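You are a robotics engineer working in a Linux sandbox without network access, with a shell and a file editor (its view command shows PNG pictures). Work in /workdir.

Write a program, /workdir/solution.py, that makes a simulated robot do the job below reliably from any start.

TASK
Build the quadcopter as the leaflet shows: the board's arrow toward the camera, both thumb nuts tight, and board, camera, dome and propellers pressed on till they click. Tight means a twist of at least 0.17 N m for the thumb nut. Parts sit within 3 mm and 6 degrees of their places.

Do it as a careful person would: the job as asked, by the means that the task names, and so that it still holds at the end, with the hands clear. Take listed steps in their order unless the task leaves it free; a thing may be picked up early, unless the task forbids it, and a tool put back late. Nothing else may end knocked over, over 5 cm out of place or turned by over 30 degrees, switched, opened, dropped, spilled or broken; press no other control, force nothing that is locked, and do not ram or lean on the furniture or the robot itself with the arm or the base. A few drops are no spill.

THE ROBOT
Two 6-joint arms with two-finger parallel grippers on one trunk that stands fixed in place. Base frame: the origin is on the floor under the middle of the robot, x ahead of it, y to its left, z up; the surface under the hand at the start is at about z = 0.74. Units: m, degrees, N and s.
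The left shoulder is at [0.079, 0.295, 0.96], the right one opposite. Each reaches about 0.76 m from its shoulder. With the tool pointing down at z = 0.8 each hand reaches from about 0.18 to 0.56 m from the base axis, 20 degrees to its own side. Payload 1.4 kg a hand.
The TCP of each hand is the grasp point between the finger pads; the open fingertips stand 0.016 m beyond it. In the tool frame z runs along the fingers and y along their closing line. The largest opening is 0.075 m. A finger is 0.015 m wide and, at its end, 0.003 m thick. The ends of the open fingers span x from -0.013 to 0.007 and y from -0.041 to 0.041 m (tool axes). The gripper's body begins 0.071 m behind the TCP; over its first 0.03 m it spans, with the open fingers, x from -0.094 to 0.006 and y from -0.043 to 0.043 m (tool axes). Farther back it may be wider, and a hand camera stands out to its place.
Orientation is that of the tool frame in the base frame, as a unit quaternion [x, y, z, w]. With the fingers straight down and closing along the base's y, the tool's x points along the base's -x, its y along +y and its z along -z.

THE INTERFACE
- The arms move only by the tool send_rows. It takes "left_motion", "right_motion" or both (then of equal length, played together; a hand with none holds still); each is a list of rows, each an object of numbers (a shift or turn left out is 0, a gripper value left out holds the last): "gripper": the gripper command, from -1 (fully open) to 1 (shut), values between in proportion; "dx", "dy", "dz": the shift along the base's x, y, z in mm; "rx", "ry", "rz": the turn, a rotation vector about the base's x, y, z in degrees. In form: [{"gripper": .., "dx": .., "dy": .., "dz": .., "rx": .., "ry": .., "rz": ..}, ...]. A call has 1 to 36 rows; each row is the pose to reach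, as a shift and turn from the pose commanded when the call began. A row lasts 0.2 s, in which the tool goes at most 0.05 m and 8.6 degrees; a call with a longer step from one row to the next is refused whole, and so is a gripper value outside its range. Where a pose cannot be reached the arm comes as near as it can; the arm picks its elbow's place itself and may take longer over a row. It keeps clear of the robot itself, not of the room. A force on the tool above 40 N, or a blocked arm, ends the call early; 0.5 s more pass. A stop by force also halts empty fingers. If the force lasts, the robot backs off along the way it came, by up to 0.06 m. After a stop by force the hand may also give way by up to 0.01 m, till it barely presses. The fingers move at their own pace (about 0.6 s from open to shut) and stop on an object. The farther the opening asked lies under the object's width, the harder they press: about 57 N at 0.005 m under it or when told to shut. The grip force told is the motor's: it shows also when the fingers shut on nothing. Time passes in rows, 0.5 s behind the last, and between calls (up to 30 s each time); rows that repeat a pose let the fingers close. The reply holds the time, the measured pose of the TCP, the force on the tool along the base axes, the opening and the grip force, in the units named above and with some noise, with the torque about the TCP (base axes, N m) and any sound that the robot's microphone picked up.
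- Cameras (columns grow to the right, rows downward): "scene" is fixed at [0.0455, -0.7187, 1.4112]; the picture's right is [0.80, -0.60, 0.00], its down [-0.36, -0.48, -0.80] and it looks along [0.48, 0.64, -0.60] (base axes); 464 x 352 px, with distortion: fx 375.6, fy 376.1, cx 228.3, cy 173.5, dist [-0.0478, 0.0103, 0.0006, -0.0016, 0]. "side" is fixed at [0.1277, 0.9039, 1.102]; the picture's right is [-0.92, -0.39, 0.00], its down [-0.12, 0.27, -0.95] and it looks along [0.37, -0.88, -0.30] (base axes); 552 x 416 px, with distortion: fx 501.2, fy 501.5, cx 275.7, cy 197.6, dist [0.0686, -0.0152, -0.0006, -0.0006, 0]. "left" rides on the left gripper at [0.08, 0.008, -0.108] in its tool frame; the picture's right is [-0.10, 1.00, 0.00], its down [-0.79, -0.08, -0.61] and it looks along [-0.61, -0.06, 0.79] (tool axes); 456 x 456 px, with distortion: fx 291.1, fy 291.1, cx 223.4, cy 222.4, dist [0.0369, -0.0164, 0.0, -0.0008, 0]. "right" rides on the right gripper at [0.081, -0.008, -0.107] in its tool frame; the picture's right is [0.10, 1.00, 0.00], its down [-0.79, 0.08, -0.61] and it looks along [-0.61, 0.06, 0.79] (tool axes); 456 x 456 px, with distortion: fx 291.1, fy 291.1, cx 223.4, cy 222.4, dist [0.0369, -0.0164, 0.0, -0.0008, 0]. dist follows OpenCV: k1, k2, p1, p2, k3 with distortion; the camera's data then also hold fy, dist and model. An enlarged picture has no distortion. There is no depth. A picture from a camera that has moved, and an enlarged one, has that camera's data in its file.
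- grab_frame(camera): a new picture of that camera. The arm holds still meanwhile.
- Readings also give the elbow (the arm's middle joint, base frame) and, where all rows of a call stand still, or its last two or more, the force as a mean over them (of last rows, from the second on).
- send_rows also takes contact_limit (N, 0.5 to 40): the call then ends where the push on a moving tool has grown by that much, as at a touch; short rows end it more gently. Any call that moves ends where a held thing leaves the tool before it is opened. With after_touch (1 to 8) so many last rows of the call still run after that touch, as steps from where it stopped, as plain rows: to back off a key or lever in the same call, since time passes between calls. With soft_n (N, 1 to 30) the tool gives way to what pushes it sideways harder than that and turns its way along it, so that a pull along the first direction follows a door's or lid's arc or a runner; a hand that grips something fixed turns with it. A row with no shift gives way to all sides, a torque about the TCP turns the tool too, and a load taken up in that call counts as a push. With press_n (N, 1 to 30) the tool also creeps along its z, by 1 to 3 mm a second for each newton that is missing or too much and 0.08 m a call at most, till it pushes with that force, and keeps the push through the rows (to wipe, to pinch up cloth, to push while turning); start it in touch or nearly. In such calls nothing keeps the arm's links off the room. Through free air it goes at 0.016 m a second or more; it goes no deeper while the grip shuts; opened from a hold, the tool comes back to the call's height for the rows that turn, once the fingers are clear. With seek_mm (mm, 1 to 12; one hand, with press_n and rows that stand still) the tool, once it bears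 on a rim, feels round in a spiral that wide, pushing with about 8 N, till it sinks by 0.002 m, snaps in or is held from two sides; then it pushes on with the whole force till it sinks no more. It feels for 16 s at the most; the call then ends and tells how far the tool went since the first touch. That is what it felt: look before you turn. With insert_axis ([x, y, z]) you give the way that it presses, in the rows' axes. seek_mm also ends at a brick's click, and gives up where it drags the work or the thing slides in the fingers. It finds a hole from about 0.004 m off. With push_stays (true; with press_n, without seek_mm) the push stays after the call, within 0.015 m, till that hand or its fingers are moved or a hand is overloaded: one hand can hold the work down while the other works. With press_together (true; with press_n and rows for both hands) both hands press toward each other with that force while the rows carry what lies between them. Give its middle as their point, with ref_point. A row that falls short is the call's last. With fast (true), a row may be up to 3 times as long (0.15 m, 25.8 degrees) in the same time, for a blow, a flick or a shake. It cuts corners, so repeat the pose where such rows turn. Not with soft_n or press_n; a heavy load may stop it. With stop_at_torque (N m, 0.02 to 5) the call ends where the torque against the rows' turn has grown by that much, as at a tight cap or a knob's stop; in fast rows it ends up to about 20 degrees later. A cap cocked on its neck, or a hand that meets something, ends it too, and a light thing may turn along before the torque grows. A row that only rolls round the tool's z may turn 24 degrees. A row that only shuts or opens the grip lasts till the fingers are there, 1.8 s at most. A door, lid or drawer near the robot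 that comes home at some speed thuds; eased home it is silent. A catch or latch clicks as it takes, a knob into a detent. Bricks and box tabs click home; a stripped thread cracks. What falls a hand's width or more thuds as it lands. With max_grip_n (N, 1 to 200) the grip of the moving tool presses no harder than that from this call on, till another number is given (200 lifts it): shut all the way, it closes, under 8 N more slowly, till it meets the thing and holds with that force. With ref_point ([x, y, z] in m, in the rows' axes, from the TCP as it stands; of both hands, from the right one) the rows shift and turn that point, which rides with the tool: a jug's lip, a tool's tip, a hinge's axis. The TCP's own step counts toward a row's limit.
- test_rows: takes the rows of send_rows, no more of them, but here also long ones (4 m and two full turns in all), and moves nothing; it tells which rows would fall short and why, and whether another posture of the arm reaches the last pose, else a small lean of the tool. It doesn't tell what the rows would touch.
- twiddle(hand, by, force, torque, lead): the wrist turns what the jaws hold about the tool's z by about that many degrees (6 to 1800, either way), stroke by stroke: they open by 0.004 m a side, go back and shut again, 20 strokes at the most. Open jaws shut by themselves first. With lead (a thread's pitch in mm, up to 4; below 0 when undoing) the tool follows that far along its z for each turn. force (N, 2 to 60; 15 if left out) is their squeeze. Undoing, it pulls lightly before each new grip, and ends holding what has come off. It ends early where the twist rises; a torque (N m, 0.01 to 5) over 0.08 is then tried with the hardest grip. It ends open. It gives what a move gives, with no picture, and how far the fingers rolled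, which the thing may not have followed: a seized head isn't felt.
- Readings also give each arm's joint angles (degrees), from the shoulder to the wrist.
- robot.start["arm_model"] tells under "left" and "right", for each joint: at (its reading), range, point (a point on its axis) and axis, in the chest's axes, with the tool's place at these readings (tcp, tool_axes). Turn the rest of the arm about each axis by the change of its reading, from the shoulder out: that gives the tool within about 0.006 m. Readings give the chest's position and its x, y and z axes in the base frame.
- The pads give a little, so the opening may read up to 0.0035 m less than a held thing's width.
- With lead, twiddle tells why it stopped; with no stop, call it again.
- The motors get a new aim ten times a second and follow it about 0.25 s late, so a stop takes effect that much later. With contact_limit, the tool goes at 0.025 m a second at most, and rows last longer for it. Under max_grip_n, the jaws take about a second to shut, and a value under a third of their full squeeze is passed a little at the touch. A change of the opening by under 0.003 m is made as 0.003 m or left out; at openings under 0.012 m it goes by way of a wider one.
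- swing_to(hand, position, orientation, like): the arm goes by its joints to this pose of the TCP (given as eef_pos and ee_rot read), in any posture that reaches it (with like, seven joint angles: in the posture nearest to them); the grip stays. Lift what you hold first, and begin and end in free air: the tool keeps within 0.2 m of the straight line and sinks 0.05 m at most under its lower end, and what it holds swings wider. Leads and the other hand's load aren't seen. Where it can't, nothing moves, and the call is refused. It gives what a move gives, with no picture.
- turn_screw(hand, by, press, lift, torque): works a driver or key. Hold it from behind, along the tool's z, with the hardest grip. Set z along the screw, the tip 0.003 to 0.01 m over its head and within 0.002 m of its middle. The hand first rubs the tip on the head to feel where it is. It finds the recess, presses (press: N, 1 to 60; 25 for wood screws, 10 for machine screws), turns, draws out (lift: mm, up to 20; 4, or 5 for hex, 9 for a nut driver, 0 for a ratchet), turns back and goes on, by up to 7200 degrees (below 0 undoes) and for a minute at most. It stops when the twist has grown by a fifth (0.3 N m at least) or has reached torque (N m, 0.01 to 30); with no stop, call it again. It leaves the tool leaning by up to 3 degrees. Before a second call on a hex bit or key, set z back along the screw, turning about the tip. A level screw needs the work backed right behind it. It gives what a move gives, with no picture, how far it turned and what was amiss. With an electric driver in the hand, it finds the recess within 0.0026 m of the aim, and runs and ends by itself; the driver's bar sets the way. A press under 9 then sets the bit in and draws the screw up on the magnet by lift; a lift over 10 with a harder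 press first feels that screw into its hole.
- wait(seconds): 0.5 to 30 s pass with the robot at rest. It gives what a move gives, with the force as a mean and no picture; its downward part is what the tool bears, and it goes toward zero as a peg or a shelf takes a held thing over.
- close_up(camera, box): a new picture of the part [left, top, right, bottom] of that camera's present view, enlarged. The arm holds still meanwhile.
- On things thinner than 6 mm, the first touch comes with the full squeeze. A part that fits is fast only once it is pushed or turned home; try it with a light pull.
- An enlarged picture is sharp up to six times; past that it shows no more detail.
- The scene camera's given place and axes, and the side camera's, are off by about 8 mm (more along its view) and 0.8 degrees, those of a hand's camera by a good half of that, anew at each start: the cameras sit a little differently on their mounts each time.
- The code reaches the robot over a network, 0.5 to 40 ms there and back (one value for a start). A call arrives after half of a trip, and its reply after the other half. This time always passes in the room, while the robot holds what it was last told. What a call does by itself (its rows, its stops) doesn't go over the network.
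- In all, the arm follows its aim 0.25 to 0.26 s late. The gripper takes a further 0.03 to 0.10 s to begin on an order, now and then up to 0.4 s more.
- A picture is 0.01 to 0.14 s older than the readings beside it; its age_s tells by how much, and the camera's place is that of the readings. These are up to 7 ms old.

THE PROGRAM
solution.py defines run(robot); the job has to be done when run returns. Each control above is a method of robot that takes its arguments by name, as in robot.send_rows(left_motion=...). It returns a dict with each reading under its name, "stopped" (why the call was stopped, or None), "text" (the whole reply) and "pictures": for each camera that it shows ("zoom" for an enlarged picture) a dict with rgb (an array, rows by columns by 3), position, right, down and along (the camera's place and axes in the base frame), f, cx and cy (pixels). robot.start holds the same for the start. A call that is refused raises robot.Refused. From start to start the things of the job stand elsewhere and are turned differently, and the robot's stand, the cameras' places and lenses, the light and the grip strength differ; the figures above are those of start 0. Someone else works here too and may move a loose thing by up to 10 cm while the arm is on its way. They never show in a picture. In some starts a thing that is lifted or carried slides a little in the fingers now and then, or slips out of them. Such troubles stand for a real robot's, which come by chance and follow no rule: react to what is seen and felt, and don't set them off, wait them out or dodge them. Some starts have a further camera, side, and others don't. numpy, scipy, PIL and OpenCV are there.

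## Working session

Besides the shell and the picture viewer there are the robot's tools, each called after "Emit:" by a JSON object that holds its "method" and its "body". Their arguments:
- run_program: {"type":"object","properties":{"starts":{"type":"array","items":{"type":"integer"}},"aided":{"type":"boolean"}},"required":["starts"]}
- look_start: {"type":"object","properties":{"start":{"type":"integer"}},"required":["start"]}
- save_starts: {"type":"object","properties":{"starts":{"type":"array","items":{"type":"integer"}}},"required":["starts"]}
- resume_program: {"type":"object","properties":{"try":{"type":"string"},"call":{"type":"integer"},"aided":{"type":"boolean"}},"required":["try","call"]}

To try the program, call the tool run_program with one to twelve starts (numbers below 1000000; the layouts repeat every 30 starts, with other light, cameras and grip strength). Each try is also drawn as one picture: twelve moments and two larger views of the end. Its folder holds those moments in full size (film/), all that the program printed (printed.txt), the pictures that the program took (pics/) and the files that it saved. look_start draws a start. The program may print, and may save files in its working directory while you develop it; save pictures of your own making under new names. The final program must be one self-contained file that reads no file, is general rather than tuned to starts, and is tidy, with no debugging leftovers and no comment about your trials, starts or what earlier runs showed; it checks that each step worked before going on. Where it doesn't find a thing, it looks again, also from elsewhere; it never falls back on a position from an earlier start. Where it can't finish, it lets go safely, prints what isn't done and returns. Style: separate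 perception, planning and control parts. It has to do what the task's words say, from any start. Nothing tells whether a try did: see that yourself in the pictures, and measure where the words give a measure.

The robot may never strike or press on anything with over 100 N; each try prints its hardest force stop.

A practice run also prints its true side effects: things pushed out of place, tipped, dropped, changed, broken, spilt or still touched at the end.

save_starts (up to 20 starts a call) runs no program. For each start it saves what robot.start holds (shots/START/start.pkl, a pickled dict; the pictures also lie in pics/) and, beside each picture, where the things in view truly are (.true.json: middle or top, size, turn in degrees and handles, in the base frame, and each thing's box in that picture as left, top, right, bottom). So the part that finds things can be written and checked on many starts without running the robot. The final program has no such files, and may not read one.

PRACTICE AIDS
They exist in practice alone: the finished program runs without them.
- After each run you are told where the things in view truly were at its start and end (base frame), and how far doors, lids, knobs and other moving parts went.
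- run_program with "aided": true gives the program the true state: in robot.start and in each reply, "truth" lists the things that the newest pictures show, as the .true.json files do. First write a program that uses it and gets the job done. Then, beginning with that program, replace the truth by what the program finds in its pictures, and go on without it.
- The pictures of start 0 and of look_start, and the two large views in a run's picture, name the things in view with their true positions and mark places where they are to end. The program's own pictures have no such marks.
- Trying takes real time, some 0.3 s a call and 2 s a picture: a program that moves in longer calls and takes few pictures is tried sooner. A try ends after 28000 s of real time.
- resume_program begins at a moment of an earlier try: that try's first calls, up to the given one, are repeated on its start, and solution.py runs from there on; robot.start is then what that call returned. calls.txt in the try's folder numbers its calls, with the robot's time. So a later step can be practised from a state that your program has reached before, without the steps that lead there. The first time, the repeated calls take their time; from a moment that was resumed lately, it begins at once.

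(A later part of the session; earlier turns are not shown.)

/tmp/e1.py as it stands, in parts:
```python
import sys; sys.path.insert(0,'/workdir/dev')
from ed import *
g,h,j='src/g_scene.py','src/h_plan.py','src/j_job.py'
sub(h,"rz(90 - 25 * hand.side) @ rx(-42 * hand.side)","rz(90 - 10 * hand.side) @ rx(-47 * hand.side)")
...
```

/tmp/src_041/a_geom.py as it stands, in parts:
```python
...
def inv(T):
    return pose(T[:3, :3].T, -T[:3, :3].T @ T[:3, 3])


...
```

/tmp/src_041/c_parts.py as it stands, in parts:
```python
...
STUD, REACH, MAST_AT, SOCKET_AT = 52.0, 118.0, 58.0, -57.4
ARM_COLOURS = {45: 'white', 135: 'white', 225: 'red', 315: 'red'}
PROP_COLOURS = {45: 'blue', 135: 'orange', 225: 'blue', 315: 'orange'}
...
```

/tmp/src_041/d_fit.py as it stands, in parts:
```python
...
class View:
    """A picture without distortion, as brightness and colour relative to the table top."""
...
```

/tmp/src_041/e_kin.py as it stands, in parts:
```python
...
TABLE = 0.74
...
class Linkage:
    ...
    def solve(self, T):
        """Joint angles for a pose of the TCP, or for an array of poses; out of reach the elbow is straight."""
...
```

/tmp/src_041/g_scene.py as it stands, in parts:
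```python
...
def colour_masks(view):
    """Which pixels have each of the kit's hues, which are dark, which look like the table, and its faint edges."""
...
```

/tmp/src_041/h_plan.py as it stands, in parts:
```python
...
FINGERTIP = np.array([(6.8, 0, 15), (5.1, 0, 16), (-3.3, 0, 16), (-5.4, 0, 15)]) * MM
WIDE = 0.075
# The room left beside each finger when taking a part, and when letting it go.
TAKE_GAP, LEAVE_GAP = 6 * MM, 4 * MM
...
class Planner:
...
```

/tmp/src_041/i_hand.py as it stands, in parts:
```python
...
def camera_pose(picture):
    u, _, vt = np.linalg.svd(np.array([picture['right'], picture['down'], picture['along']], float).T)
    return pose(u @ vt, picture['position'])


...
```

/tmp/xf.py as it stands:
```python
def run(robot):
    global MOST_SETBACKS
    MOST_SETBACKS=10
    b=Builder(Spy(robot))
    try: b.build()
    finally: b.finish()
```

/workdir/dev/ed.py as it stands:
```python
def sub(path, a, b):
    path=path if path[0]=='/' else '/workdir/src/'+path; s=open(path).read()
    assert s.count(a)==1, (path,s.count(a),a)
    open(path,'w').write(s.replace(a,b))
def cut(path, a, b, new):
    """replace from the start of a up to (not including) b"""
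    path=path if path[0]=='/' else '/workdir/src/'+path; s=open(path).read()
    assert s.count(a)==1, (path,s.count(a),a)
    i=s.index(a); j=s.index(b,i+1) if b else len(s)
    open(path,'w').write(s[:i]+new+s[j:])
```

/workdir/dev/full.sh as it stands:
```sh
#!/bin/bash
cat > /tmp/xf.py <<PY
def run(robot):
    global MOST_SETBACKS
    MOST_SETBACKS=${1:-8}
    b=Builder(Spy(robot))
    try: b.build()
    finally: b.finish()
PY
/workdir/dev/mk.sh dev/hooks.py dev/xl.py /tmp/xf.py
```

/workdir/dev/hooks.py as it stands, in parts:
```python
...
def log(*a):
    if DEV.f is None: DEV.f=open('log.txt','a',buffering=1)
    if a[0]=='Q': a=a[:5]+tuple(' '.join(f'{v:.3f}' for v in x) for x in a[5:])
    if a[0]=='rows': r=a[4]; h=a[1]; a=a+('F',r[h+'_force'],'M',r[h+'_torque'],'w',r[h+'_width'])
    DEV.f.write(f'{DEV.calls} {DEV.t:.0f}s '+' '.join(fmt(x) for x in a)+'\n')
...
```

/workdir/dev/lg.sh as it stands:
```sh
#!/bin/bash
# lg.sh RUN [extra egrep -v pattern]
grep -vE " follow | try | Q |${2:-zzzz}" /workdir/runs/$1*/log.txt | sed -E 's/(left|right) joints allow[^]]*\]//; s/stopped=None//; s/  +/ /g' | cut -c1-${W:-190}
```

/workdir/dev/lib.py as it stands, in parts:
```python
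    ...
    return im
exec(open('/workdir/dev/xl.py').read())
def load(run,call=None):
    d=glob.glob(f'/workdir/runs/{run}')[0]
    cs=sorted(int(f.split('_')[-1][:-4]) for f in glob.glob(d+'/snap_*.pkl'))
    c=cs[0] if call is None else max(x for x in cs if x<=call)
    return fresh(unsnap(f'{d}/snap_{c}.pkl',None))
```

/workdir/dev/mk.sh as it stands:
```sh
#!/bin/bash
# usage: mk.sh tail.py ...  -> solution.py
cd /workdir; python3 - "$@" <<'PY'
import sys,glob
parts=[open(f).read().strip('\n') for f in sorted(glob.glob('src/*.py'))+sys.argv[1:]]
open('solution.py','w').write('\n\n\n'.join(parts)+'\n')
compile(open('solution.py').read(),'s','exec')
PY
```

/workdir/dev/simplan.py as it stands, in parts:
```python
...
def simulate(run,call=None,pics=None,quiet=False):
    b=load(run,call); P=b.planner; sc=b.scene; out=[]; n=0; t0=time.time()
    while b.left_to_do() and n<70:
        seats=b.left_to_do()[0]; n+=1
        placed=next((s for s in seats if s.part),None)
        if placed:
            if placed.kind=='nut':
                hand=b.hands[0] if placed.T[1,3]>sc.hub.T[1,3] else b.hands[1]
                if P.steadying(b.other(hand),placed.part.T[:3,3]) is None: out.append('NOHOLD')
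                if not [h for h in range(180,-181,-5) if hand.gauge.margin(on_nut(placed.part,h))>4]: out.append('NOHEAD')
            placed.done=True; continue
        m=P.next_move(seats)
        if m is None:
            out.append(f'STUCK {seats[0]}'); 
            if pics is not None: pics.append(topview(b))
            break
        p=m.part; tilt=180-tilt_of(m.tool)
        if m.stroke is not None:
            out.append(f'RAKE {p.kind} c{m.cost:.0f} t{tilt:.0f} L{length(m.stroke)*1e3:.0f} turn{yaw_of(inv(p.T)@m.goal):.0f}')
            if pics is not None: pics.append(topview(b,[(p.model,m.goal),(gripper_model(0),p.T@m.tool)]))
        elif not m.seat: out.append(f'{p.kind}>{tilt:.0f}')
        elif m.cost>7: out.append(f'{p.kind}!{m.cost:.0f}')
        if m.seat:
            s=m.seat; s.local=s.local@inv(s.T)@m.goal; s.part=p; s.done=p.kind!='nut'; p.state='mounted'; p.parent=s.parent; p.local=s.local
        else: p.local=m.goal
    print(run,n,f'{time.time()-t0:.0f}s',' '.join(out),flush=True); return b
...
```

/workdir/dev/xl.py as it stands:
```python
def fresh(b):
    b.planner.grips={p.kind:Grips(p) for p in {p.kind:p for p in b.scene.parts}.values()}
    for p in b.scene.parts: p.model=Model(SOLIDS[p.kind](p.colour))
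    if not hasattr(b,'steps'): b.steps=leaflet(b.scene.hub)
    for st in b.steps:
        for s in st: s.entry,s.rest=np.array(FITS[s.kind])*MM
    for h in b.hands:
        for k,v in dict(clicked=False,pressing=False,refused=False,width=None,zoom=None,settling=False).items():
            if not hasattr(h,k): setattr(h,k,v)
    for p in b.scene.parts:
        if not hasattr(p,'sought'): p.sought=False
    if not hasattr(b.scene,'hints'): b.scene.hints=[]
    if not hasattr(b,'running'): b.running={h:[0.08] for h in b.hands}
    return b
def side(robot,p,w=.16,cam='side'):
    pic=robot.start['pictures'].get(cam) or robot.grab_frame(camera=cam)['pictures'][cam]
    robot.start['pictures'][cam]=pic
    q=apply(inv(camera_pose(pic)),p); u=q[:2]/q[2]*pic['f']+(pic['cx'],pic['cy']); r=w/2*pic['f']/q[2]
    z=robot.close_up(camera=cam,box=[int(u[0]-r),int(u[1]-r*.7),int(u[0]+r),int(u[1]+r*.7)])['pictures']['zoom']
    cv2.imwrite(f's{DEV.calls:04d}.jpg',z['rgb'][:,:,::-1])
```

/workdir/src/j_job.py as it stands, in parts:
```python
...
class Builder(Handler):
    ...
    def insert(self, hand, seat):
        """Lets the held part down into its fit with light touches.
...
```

```bash
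cd /workdir && sed -i "s#g,h,j='src/g_scene.py','src/h_plan.py','src/j_job.py'#g,h,j='/workdir/src/g_scene.py','/workdir/src/h_plan.py','/workdir/src/j_job.py'#" /tmp/e1.py && python3 /tmp/e1.py && python3 - <<'E'
import sys; sys.path.insert(0,'/workdir/dev')
from ed import *
sub('h_plan.py',"WIDE = 0.075\n","")
print(open('/workdir/src/c_parts.py').read()[-2600:])
E
cat >> dev/xl.py <<'E'
def remap(b,d):
    """dev: rebuild the table map of an old snapshot from its survey pictures"""
    import glob,json
    fs=sorted(glob.glob(d+'/pics/*.json'))[:120]; js=[json.load(open(f)) for f in fs]; out=[]
    for hand,angles,vote in b.scene.glimpses[:40]:
        c=[(np.abs(hand.linkage.solve(camera_pose(p)@inv(hand.told_mount))-angles).max(),f,p) for f,p in zip(fs,js) if f.endswith(hand.name+'.json')]
        e,f,p=min(c,key=lambda x:x[0])
        if e<.3: out.append((hand,angles,colour_masks(View(dict(p,rgb=cv2.imread(f[:-4]+'png')[:,:,::-1]),hand.white))['plain']))
    b.scene.glimpses=out; b.scene.map_table(); site=b.planner.site; b.planner=Planner(b.scene); b.planner.site=site
E
python3 - <<'E'
s=open('/workdir/dev/xl.py').read()
s=s.replace("    if not hasattr(b,'running')","    if not hasattr(b.planner,'failures'): b.planner.failures=[]\n    if not hasattr(b.scene,'bare'): b.scene.bare=b.planner.unknown.heights<TABLE\n    if not hasattr(b,'running')")
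open('/workdir/dev/xl.py','w').write(s)
s=open('/workdir/dev/simplan.py').read()
s=s.replace("b=load(run,call); P=","b=load(run,call)\n    if run.startswith('041') and call is None: remap(b,'/workdir/runs/'+run)\n    P=")
open('/workdir/dev/simplan.py','w').write(s)
E
ls runs | tr '\n' ' '
```

```text
r):
    return [bevelled(18.35, 37, 0, 30, 2.2, colour, 'outline'), patch(rectangle(-15.6, 15.6, -7.1, 7.1), 30, 'white')]


def board_solids(colour):
    rail = Solid([[(x, y, z) for x, y in rectangle(12.4, 17.9 - d, d - 17.9, 17.9 - d)]
                  for d, z in ((2, 0), (0, 3), (0, 8))], 'black')
    return [box(-18, 18, -18, 18, 8, 10.6, colour), box(-4.6, 4.6, -4.6, 4.6, 10.6, 12, 'black'),
            prism([(-7, -7), (0, -17), (7, -7)], 10.6, 12.3, 'yellow'),
            rail, rail.turned(180)]


def camera_solids(colour):
    lens = lathe(0, 0, [(7.05, 9), (7.05, 19.4), (6.4, 20)], 'black', 16).moved(pose(rx(90), (0, 0, 13 * MM)))
    return [bevelled(11, 9, 0, 24, 2, colour, 'all'), lens]


def nut_solids(colour):
    return [lathe(0, 0, [(7.45, 0), (7.45, 9)], colour), lathe(0, 0, [(12.3, 9), (12.3, 21)], colour, 24),
            patch(circle(0, 0, 4.5, 16), 21, 'black')]


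def dome_solids(colour):
    return [lathe(0, 0, [(17.05, 0), (17.05, 12), (12.05, 16)], colour, 24)]


def prop_solids(colour):
    rings = [[(8.8 * math.sin(u) * math.cos(v), 1.1 * math.sin(u) * math.sin(v), 25.8 - 23.8 * math.cos(u))
              for v in np.arange(8) * math.pi / 4] for u in np.linspace(0.12, math.pi - 0.12, 9)]
    pitch = -18.8 if colour == 'blue' else 18.8
    blade = Solid(rings, colour, 'outline').moved(pose(rx(pitch) @ ry(90) @ rz(90), (0, 0, 4.9 * MM)))
    return [lathe(0, 0, [(7.5, 0), (7.5, 14), (4.5, 16)], colour), blade, blade.turned(180)]


def gripper_solids(opening):
    """The fingers at an opening (m) and the body behind them, in the tool frame."""
    half, solids = opening / MM / 2, []
    # Height, front edge, back edge, inner face and outer face of a finger.
    levels = [(-54, 8.9, -86, 3.8, 22.5), (-44.5, 6.9, -60.9, 3.25, 21.3), (-26.7, 7.1, -42.8, 1.95, 13.45),
              (-8.9, 6.5, -24.5, 0.25, 7), (15, 6.8, -5.4, -0.05, 2.85), (16, 5.1, -3.3, 0.65, 1.6)]
    for side in (1, -1):
        rings = [[(x, y, z) for x, y in rectangle(back, front, *sorted((side * (half + inner), side * (half + outer))))]
                 for z, front, back, inner, outer in levels]
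        solids += [Solid(rings[k:k + 2], 'gripper', 'outline') for k in range(len(rings) - 1)]
        solids.append(box(-94, 7, *sorted((side * (half + 3), side * (half + 23))), -62, -54, 'gripper', 'none'))
    return solids + [box(-40, 7, half - 35, half + 22, -64, -56, 'gripper', 'none'),
                     box(-94, 7, -43, 43, -101, -63, 'gripper', 'none')]


@functools.lru_cache(maxsize=8)
def gripper_model(opening):
    return Model(gripper_solids(opening))

003_start0 004_start0 005_start0 006_start0 007_start0 008_start5 009_start5 009_start6 009_start7 010_start0 010_start1 010_start10 010_start11 010_start2 010_start3 010_start4 010_start5 010_start6 010_start7 010_start8 010_start9 011_start0 012_start13 012_start15 012_start2 012_start22 012_start26 012_start6 012_start7 012_start9 013_start0 014_start0 015_start0 016_start0 017_start0 018_start0 019_start0 020_start0 021_start0 022_start0 023_start0 024_start0 025_start0 026_start0 027_start0 028_start0 029_start0 030_start0 031_start31 031_start33 031_start34 031_start35 031_start38 031_start40 031_start41 031_start42 032_start31 032_start33 033_start31 034_start41 035_start62 035_start64 035_start66 035_start67 035_start68 035_start75 035_start80 035_start83 035_start84 035_start86 037_start83 037_start84 038_start113 038_start116 038_start92 038_start96 038_start97 039_start97 040_start33 041_start103 041_start104 041_start106 041_start107 041_start108 041_start109 041_start111 041_start112 041_start115 041_start117 041_start90 041_start99 
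```

```bash
cd /workdir && export OMP_NUM_THREADS=1 OPENBLAS_NUM_THREADS=1; python3 - <<'E'
import sys; sys.path.insert(0,'/workdir/dev')
from ed import *
sub('c_parts.py',"ARM_COLOURS = {","# The gripper's largest opening (m).\nWIDE = 0.075\nARM_COLOURS = {")
E
(python3 dev/simplan.py a 041_start{99,106,107,111,103,104} > /tmp/sa.txt 2>&1 &); python3 dev/simplan.py b 041_start{108,109,112,115,117,90} > /tmp/sb.txt 2>&1; sleep 20; cat /tmp/sa.txt /tmp/sb.txt; for s in 90 103 104 108 109 112 115 117; do echo == $s; grep -E "SETBACK|RAKED|LOST|SHOVE" runs/041_start$s/log.txt | cut -c1-150 | head; done
```

```text
041_start99 30 7s battery>0 camera>0 hub>24 plate>16 nut>0 nut>48 guard>40 guard>48 dome>48
041_start106 31 8s plate>32 camera>0 nut>0 hub>24 board>48 nut>48 guard>40 guard>32 guard>32 dome>48
041_start107 33 11s prop>0 camera>0 hub>24 plate>40 battery>16 nut>0 plate>40 guard>32 guard>32 guard>24 guard>48 dome>48
041_start111 28 5s nut>0 hub>24 plate>32 battery>0 board>48 nut>48 guard>48
041_start103 30 7s arm>0 camera>0 nut>0 hub>32 plate>32 nut>0 guard!8 guard>48 guard>32 dome>48
041_start104 30 7s battery>0 hub>16 arm>0 board>0 nut>0 dome>0 camera>40 plate>0 nut>48
041_start108 34 11s plate>8 prop>0 board>0 hub>0 arm>0 arm>0 nut>0 camera>32 nut>48 guard>48 guard>32 prop>40 battery>32
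041_start109 31 10s battery>0 board>0 hub>24 nut>0 plate>8 guard>32 guard>32 guard>32 guard>32 dome>48
041_start112 14 4s battery>0 camera>0 nut>0 hub>24 board!8 plate>8 prop>0 nut>0 dome>40 STUCK white arm
041_start115 32 10s plate>0 board>0 nut>0 hub>24 nut>0 arm>48 guard>32 guard>32 guard>32 guard>48 dome>48
041_start117 32 8s arm>0 nut>0 hub>16 arm>0 guard>16 nut>0 dome>0 camera>0 guard>32 prop>40 battery>32
041_start90 30 8s prop>0 hub>24 plate>0 nut>0 arm>32 nut>48 guard!8 guard>32 guard>40 dome>48
== 90
66 59s LOST blue prop
66 59s SETBACK the blue prop is not where it was
262 262s SETBACK the right hand was stopped
== 103
== 104
== 108
72 62s LOST black plate
72 62s SETBACK the black plate is not where it was
== 109
== 112
== 115
== 117
58 46s LOST green board
```

```bash
cd /workdir && W=230 dev/lg.sh 041_start90 "zzzz" | awk '$1>=250 && $1<=266' | tail -22;  grep -n "stops so far=1" runs/041_start115/log.txt | head -1 | cut -c1-400; c=$(grep "stops so far=1" runs/041_start115/log.txt | head -1 | cut -d' ' -f1); W=200 dev/lg.sh 041_start115 "zzzz" | awk -v c=$c '$1>=c-12 && $1<=c+8'
```

```text
250 250s rows left 2 {} F [-2.1, 1.0, -1.5] M [-0.02, -0.02, -0.01] w 0.04
252 250s misfit white arm 0.83 512.20 [-0.19 0.12 0.41 0.05 0.15 0.05]
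252 250s SNAP 252
252 250s MOVE red arm right 0.61 tilt 0.00 [ 44.55 -20.2 ] [26.99 -8.78] -134.84 seat
253 252s rows left 1 {} F [3.6, -1.7, -1.0] M [0.0, 0.02, -0.01] w 0.04
254 255s rows left 13 {} F [6.3, 1.6, 1.5] M [-0.05, 0.05, 0.04] w 0.07
255 257s rows right 10 {} F [-8.2, -1.8, 0.6] M [-0.05, 0.03, 0.02] w 0.04
258 259s rows right 1 {} F [4.1, 0.4, -0.1] M [0.08, -0.01, 0.02] w 0.04
260 260s rows right 3 {} F [0.3, 0.1, 0.8] M [0.05, 0.06, 0.0] w 0.04
260 260s take error [ 1.16 0.1 -0.32 -0.13 0.29 0.06]
261 261s rows right 1 {} F [-2.9, -0.9, 1.3] M [0.05, -0.07, -0.01] w 0.03
261 261s gripped red arm 26.60 27.90
262 262s rows right 3 {} stopped=stopped in row 3 (right hand): the held thing left the tool; the commanded pose is now the measured one stopped in row 3 (right hand)=the held thing left the tool; the commanded pose is now the mea
262 262s SETBACK the right hand was stopped
264 264s rows right 5 {} F [9.0, 1.1, 1.3] M [-0.02, -0.01, 0.01] w 0.07
266 264s confirm red arm 0.81 611.80 (0.89 1.00) 0.17
266 264s SNAP 266
266 264s MOVE red arm right 0.65 tilt 0.00 [ 43.44 -15.65] [26.86 7.83] 135.33 seat
640:240 223s rows left 1 {} stopped=stopped in row 1 (left hand): the force on the tool passed its limit at 40 N (the readings are from after the stop); the commanded pose is now the measured one  left joints allow a turn about the tool's z of=[160.0, -80.0] stops so far=1, the hardest at 40 N stopped in row 1 (left hand)=the force on the tool passed its limit at 40 N (the readings are from after 
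228 208s rows left 1 {} F [-1.8, 0.1, 0.7] M [-0.01, 0.0, 0.05] w 0.04
229 208s held green board 0.82 145.60 [ 0.03 0.42 0.22 -0.1 -0.02 -0.25] free 0.82 [-0.03 0.18 0.56 -0.39 0.19 -0.21]
229 208s HOVER green board [-1.06 -1.1 7.75 -0.09 -0.3 -0.14] [-0.43 1.54]
230 210s rows left 3 {} F [1.5, -0.9, 3.5] M [0.08, -0.09, -0.06] w 0.04
230 210s TAP -1.20 [-1.54 -1.39 3.24 -0.04 -0.07 -0.08]
231 210s held green board 0.85 143.20 [ 0.04 0.43 0.26 -0.01 0.06 -0.37] free 0.84 [-0.05 0.14 0.65 -0.32 0.29 -0.26]
231 210s SEEN green board [-1.1 -1.63 3.29 -0.08 -0.02 -0.29]
232 211s rows left 1 {} F [3.2, -3.9, -3.8] M [-0.04, -0.02, 0.0] w 0.04
233 212s rows left 1 {} F [0.0, 0.3, 0.6] M [0.01, 0.01, 0.02] w 0.04
234 212s held green board 0.78 154.20 [ 0.08 0.66 -0.06 0.13 0.21 -0.02] free 0.78 [ 0.14 0.88 -0.35 0.37 -0.03 -0.1 ]
234 212s HOVER green board [ 2.02 1.51 9.39 0.3 -0.17 0.22] [-0.48 -0.37]
235 213s rows left 3 {} F [0.0, -0.4, 2.6] M [0.05, 0.04, -0.01] w 0.04
235 213s TAP 0.19 [ 0.96 -0.15 1.13 0.2 0.05 -0.29]
236 213s held green board 0.85 139.60 [ 0.04 0.47 0.2 -0.04 -0.1 -0.25] free 0.85 [-0.02 0.18 0.58 -0.33 0.05 -0.27]
236 213s SEEN green board [ 0.34 0.24 1.25 0.06 -0.38 -0.25]
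237 216s rows left 12 {'press_n': 15, 'insert_axis': [0, 0, -1], 'push_stays': True} F [-3.9, 4.1, 14.8] M [0.08, -0.22, 0.0] w 0.04
237 216s PRESS 15 False [-2.11, 2.08, 11.71] [ 0.84 0.15 -0.31 -0.08 -0.69 -0.59]
238 219s rows left 12 {'press_n': 23, 'insert_axis': [0, 0, -1], 'push_stays': True} heard=snap F [-5.6, 4.7, 21.8] M [0.07, -0.54, 0.07] w 0.04
238 219s PRESS 23 True [-5.02, 5.01, 20.91] [ 0.27 -0.04 -1.55 -0.64 -0.67 -0.61]
239 222s rows left 12 {'press_n': 1, 'insert_axis': [0, 0, -1], 'push_stays': True} F [3.9, -1.8, 7.2] M [-0.06, -0.1, -0.03] w 0.04
240 223s rows left 1 {} stopped=stopped in row 1 (left hand): the force on the tool passed its limit at 40 N (the readings are from after the stop); the commanded pose is now the measured one stops so
241 224s rows left 2 {} stops so far=1, the hardest at 40 N F [6.0, -7.3, -2.3] M [0.03, 0.02, 0.06] w 0.04
243 224s misfit green board 0.79 153.20 [-0.2 -0.37 0.71 -0.44 0.41 -0.33]
243 224s SNAP 243
243 224s MOVE black plate right 1.32 tilt 0.00 [ 43.81 -10.46] [ 51. -20.] -90.00 aside
244 226s rows left 2 {} stops so far=1, the hardest at 40 N F [-0.6, -0.4, -1.8] M [-0.06, -0.02, 0.02] w 0.04
246 229s rows left 13 {} stops so far=1, the hardest at 40 N F [5.0, 0.9, 2.4] M [0.03, 0.01, 0.1] w 0.07
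247 233s rows right 15 {} stops so far=1, the hardest at 40 N F [-2.6, -0.2, 0.0] M [0.02, 0.02, -0.03] w 0.06
```

```bash
cd /workdir && cat > dev/slips.py <<'E'
import sys,re,glob
for d in sorted(glob.glob('/workdir/runs/'+sys.argv[1]+'*')):
    out=[]
    for l in open(d+'/log.txt'):
        m=re.match(r'(\d+) \d+s held (\w+ \w+) ([\d.]+) ([\d.]+) \[(.*?)\] free ([\d.]+) \[(.*?)\]',l)
        if m:
            a,f=float(m[3]),float(m[6]); v=[float(x) for x in m[7].split()]
            if f>max(.5,a+.06) and (max(map(abs,v[:3]))>4 or max(map(abs,v[3:]))>5): out.append(f"{m[1]}:{m[2].split()[1]}({max(map(abs,v[:3])):.0f}mm,{max(v[3:],key=abs):.0f}°)")
        if 'left the tool' in l: out.append(l.split()[0]+':LEFT')
    print(d.split('/')[-1],' '.join(out))
E
python3 dev/slips.py 031; python3 dev/slips.py 041
```

```text
031_start31 156:LEFT 331:LEFT
031_start33 996:LEFT
031_start34 
031_start35 
031_start38 
031_start40 1047:LEFT
031_start41 
031_start42 
041_start103 
041_start104 
041_start106 179:board(2mm,-10°)
041_start107 
041_start108 
041_start109 
041_start111 250:board(3mm,18°) 252:board(3mm,12°)
041_start112 
041_start115 
041_start117 
041_start90 262:LEFT
041_start99 
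```

```bash
cd /workdir && for x in "031_start31 156" "031_start31 331"; do set -- $x; W=200 dev/lg.sh $1 "zzzz" | awk -v c=$2 '$1>=c-4 && $1<=c+5'; grep MOVE runs/$1/log.txt | awk -v c=$2 '$1>=c-25 && $1<=c+12'; echo; done; grep -E "^262 " runs/041_start90/log.txt | cut -c1-900; grep -E "^26[2-6] " runs/041_start90/calls.txt | cut -c1-300
```

```text
152 278s rows right 1 {} F [-11.4, -8.8, -1.0] M [0.08, -0.02, 0.11] w 0.02
154 279s rows right 4 {} F [10.8, 9.0, -0.6] M [-0.05, 0.06, -0.04] w 0.02
154 279s take error [ 4.19 -0.92 4.74 -0.01 0.61 -0.03]
155 280s rows right 1 {} F [2.1, 2.3, 1.0] M [0.01, 0.04, -0.02] w 0.01
155 280s gripped grey hub 11.00 11.80
156 282s rows right 3 {} stopped=stopped in row 3 (right hand): the held thing left the tool; the commanded pose is now the measured one stopped in row 3 (right hand)=the held thing left the tool; the
156 282s SETBACK the right hand was stopped
156 282s SNAP 156
158 285s rows right 4 {} F [6.3, 5.2, 1.8] M [-0.09, 0.07, 0.0] w 0.07
159 285s moved? 0.61 [-21.17 -5.29 -0.36 -0.03 0.51 -2.83]
159 285s moved? 0.35 [-9.24 -6.01 -0.14 0.14 0.15 -1.94]
159 285s LOST teal battery
159 285s moved? 0.23 [ 31.29 -10.02 0.52 -0. 0.03 -7.01]
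159 285s LOST white arm
159 285s moved? 0.20 [-5.89 19.77 -0.24 0.07 0.04 12.55]
159 285s moved? 0.47 [-14.58 -35.66 -0.72 -0.06 0.01 -4.03]
159 285s moved? 0.33 [ -3.09 -41.58 -1.05 -0.05 -0.02 5.15]
160 285s confirm teal battery 0.00 279.00 (0.41 1.00) 2.52
161 295s rows right 14 {} F [6.6, -2.2, 2.3] M [0.0, -0.06, -0.1] w 0.07
147 263s MOVE grey hub right 1.57 tilt 16.00 [45.11  0.14] [40.  0.] -90.00 aside
168 303s MOVE grey hub right 2.01 tilt 24.00 [46.62  0.3 ] [40.  0.] -90.00 aside

327 522s rows right 1 {} F [0.2, -0.1, 1.7] M [0.0, 0.06, -0.04] w 0.04
329 523s rows right 3 {} F [-4.6, 0.1, 2.0] M [0.0, 0.07, -0.05] w 0.04
329 523s take error [ 0.95 -0.16 -0.47 0.04 -0.03 0.01]
330 524s rows right 1 {} F [1.5, 0.5, 1.8] M [-0.03, 0.06, 0.0] w 0.03
330 524s gripped red arm 25.70 27.90
331 525s rows right 3 {} stopped=stopped in row 3 (right hand): the held thing left the tool; the commanded pose is now the measured one stopped in row 3 (right hand)=the held thing left the tool; the
331 525s SETBACK the right hand was stopped
331 525s SNAP 331
333 528s rows right 8 {} F [-5.9, 0.1, -2.1] M [0.03, -0.06, 0.06] w 0.07
335 528s confirm red arm 0.88 592.40 (0.91 1.00) 1.14
335 528s SNAP 335
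335 528s MOVE red arm right 0.56 tilt 0.00 [ 37.15 -32.47] [31.33 -8.56] -135.44 seat
336 533s rows right 3 {} F [1.8, 0.9, 1.7] M [-0.06, 0.06, -0.06] w 0.04
322 512s MOVE red arm right 0.75 tilt 0.00 [ 40.98 -29.54] [31.33 -8.55] -135.43 seat
335 528s MOVE red arm right 0.56 tilt 0.00 [ 37.15 -32.47] [31.33 -8.56] -135.44 seat

262 262s rows right 3 {} stopped=stopped in row 3 (right hand): the held thing left the tool; the commanded pose is now the measured one  right joints allow a turn about the tool's z of=[90.0, -140.0] stopped in row 3 (right hand)=the held thing left the tool; the commanded pose is now the measured one F [1.7, -0.6, -1.9] M [0.02, -0.07, 0.03] w 0.00
262 262s SETBACK the right hand was stopped
262 262.2 s send_rows
263 262.9 s swing_to
264 264.5 s send_rows
265 264.7 s grab_frame
266 265.0 s close_up
```

```bash
cd /workdir && dev/full.sh 10 && cp -r src /tmp/src_042; rm -rf runs/0{10,11,12,13,14,15,16,17,18,19,20,21,22,23,24,25,26,27,28,29,30}_*/*.jpg; python3 -c "import ast;ast.parse(open('solution.py').read())"
```

```text
(no output)
```

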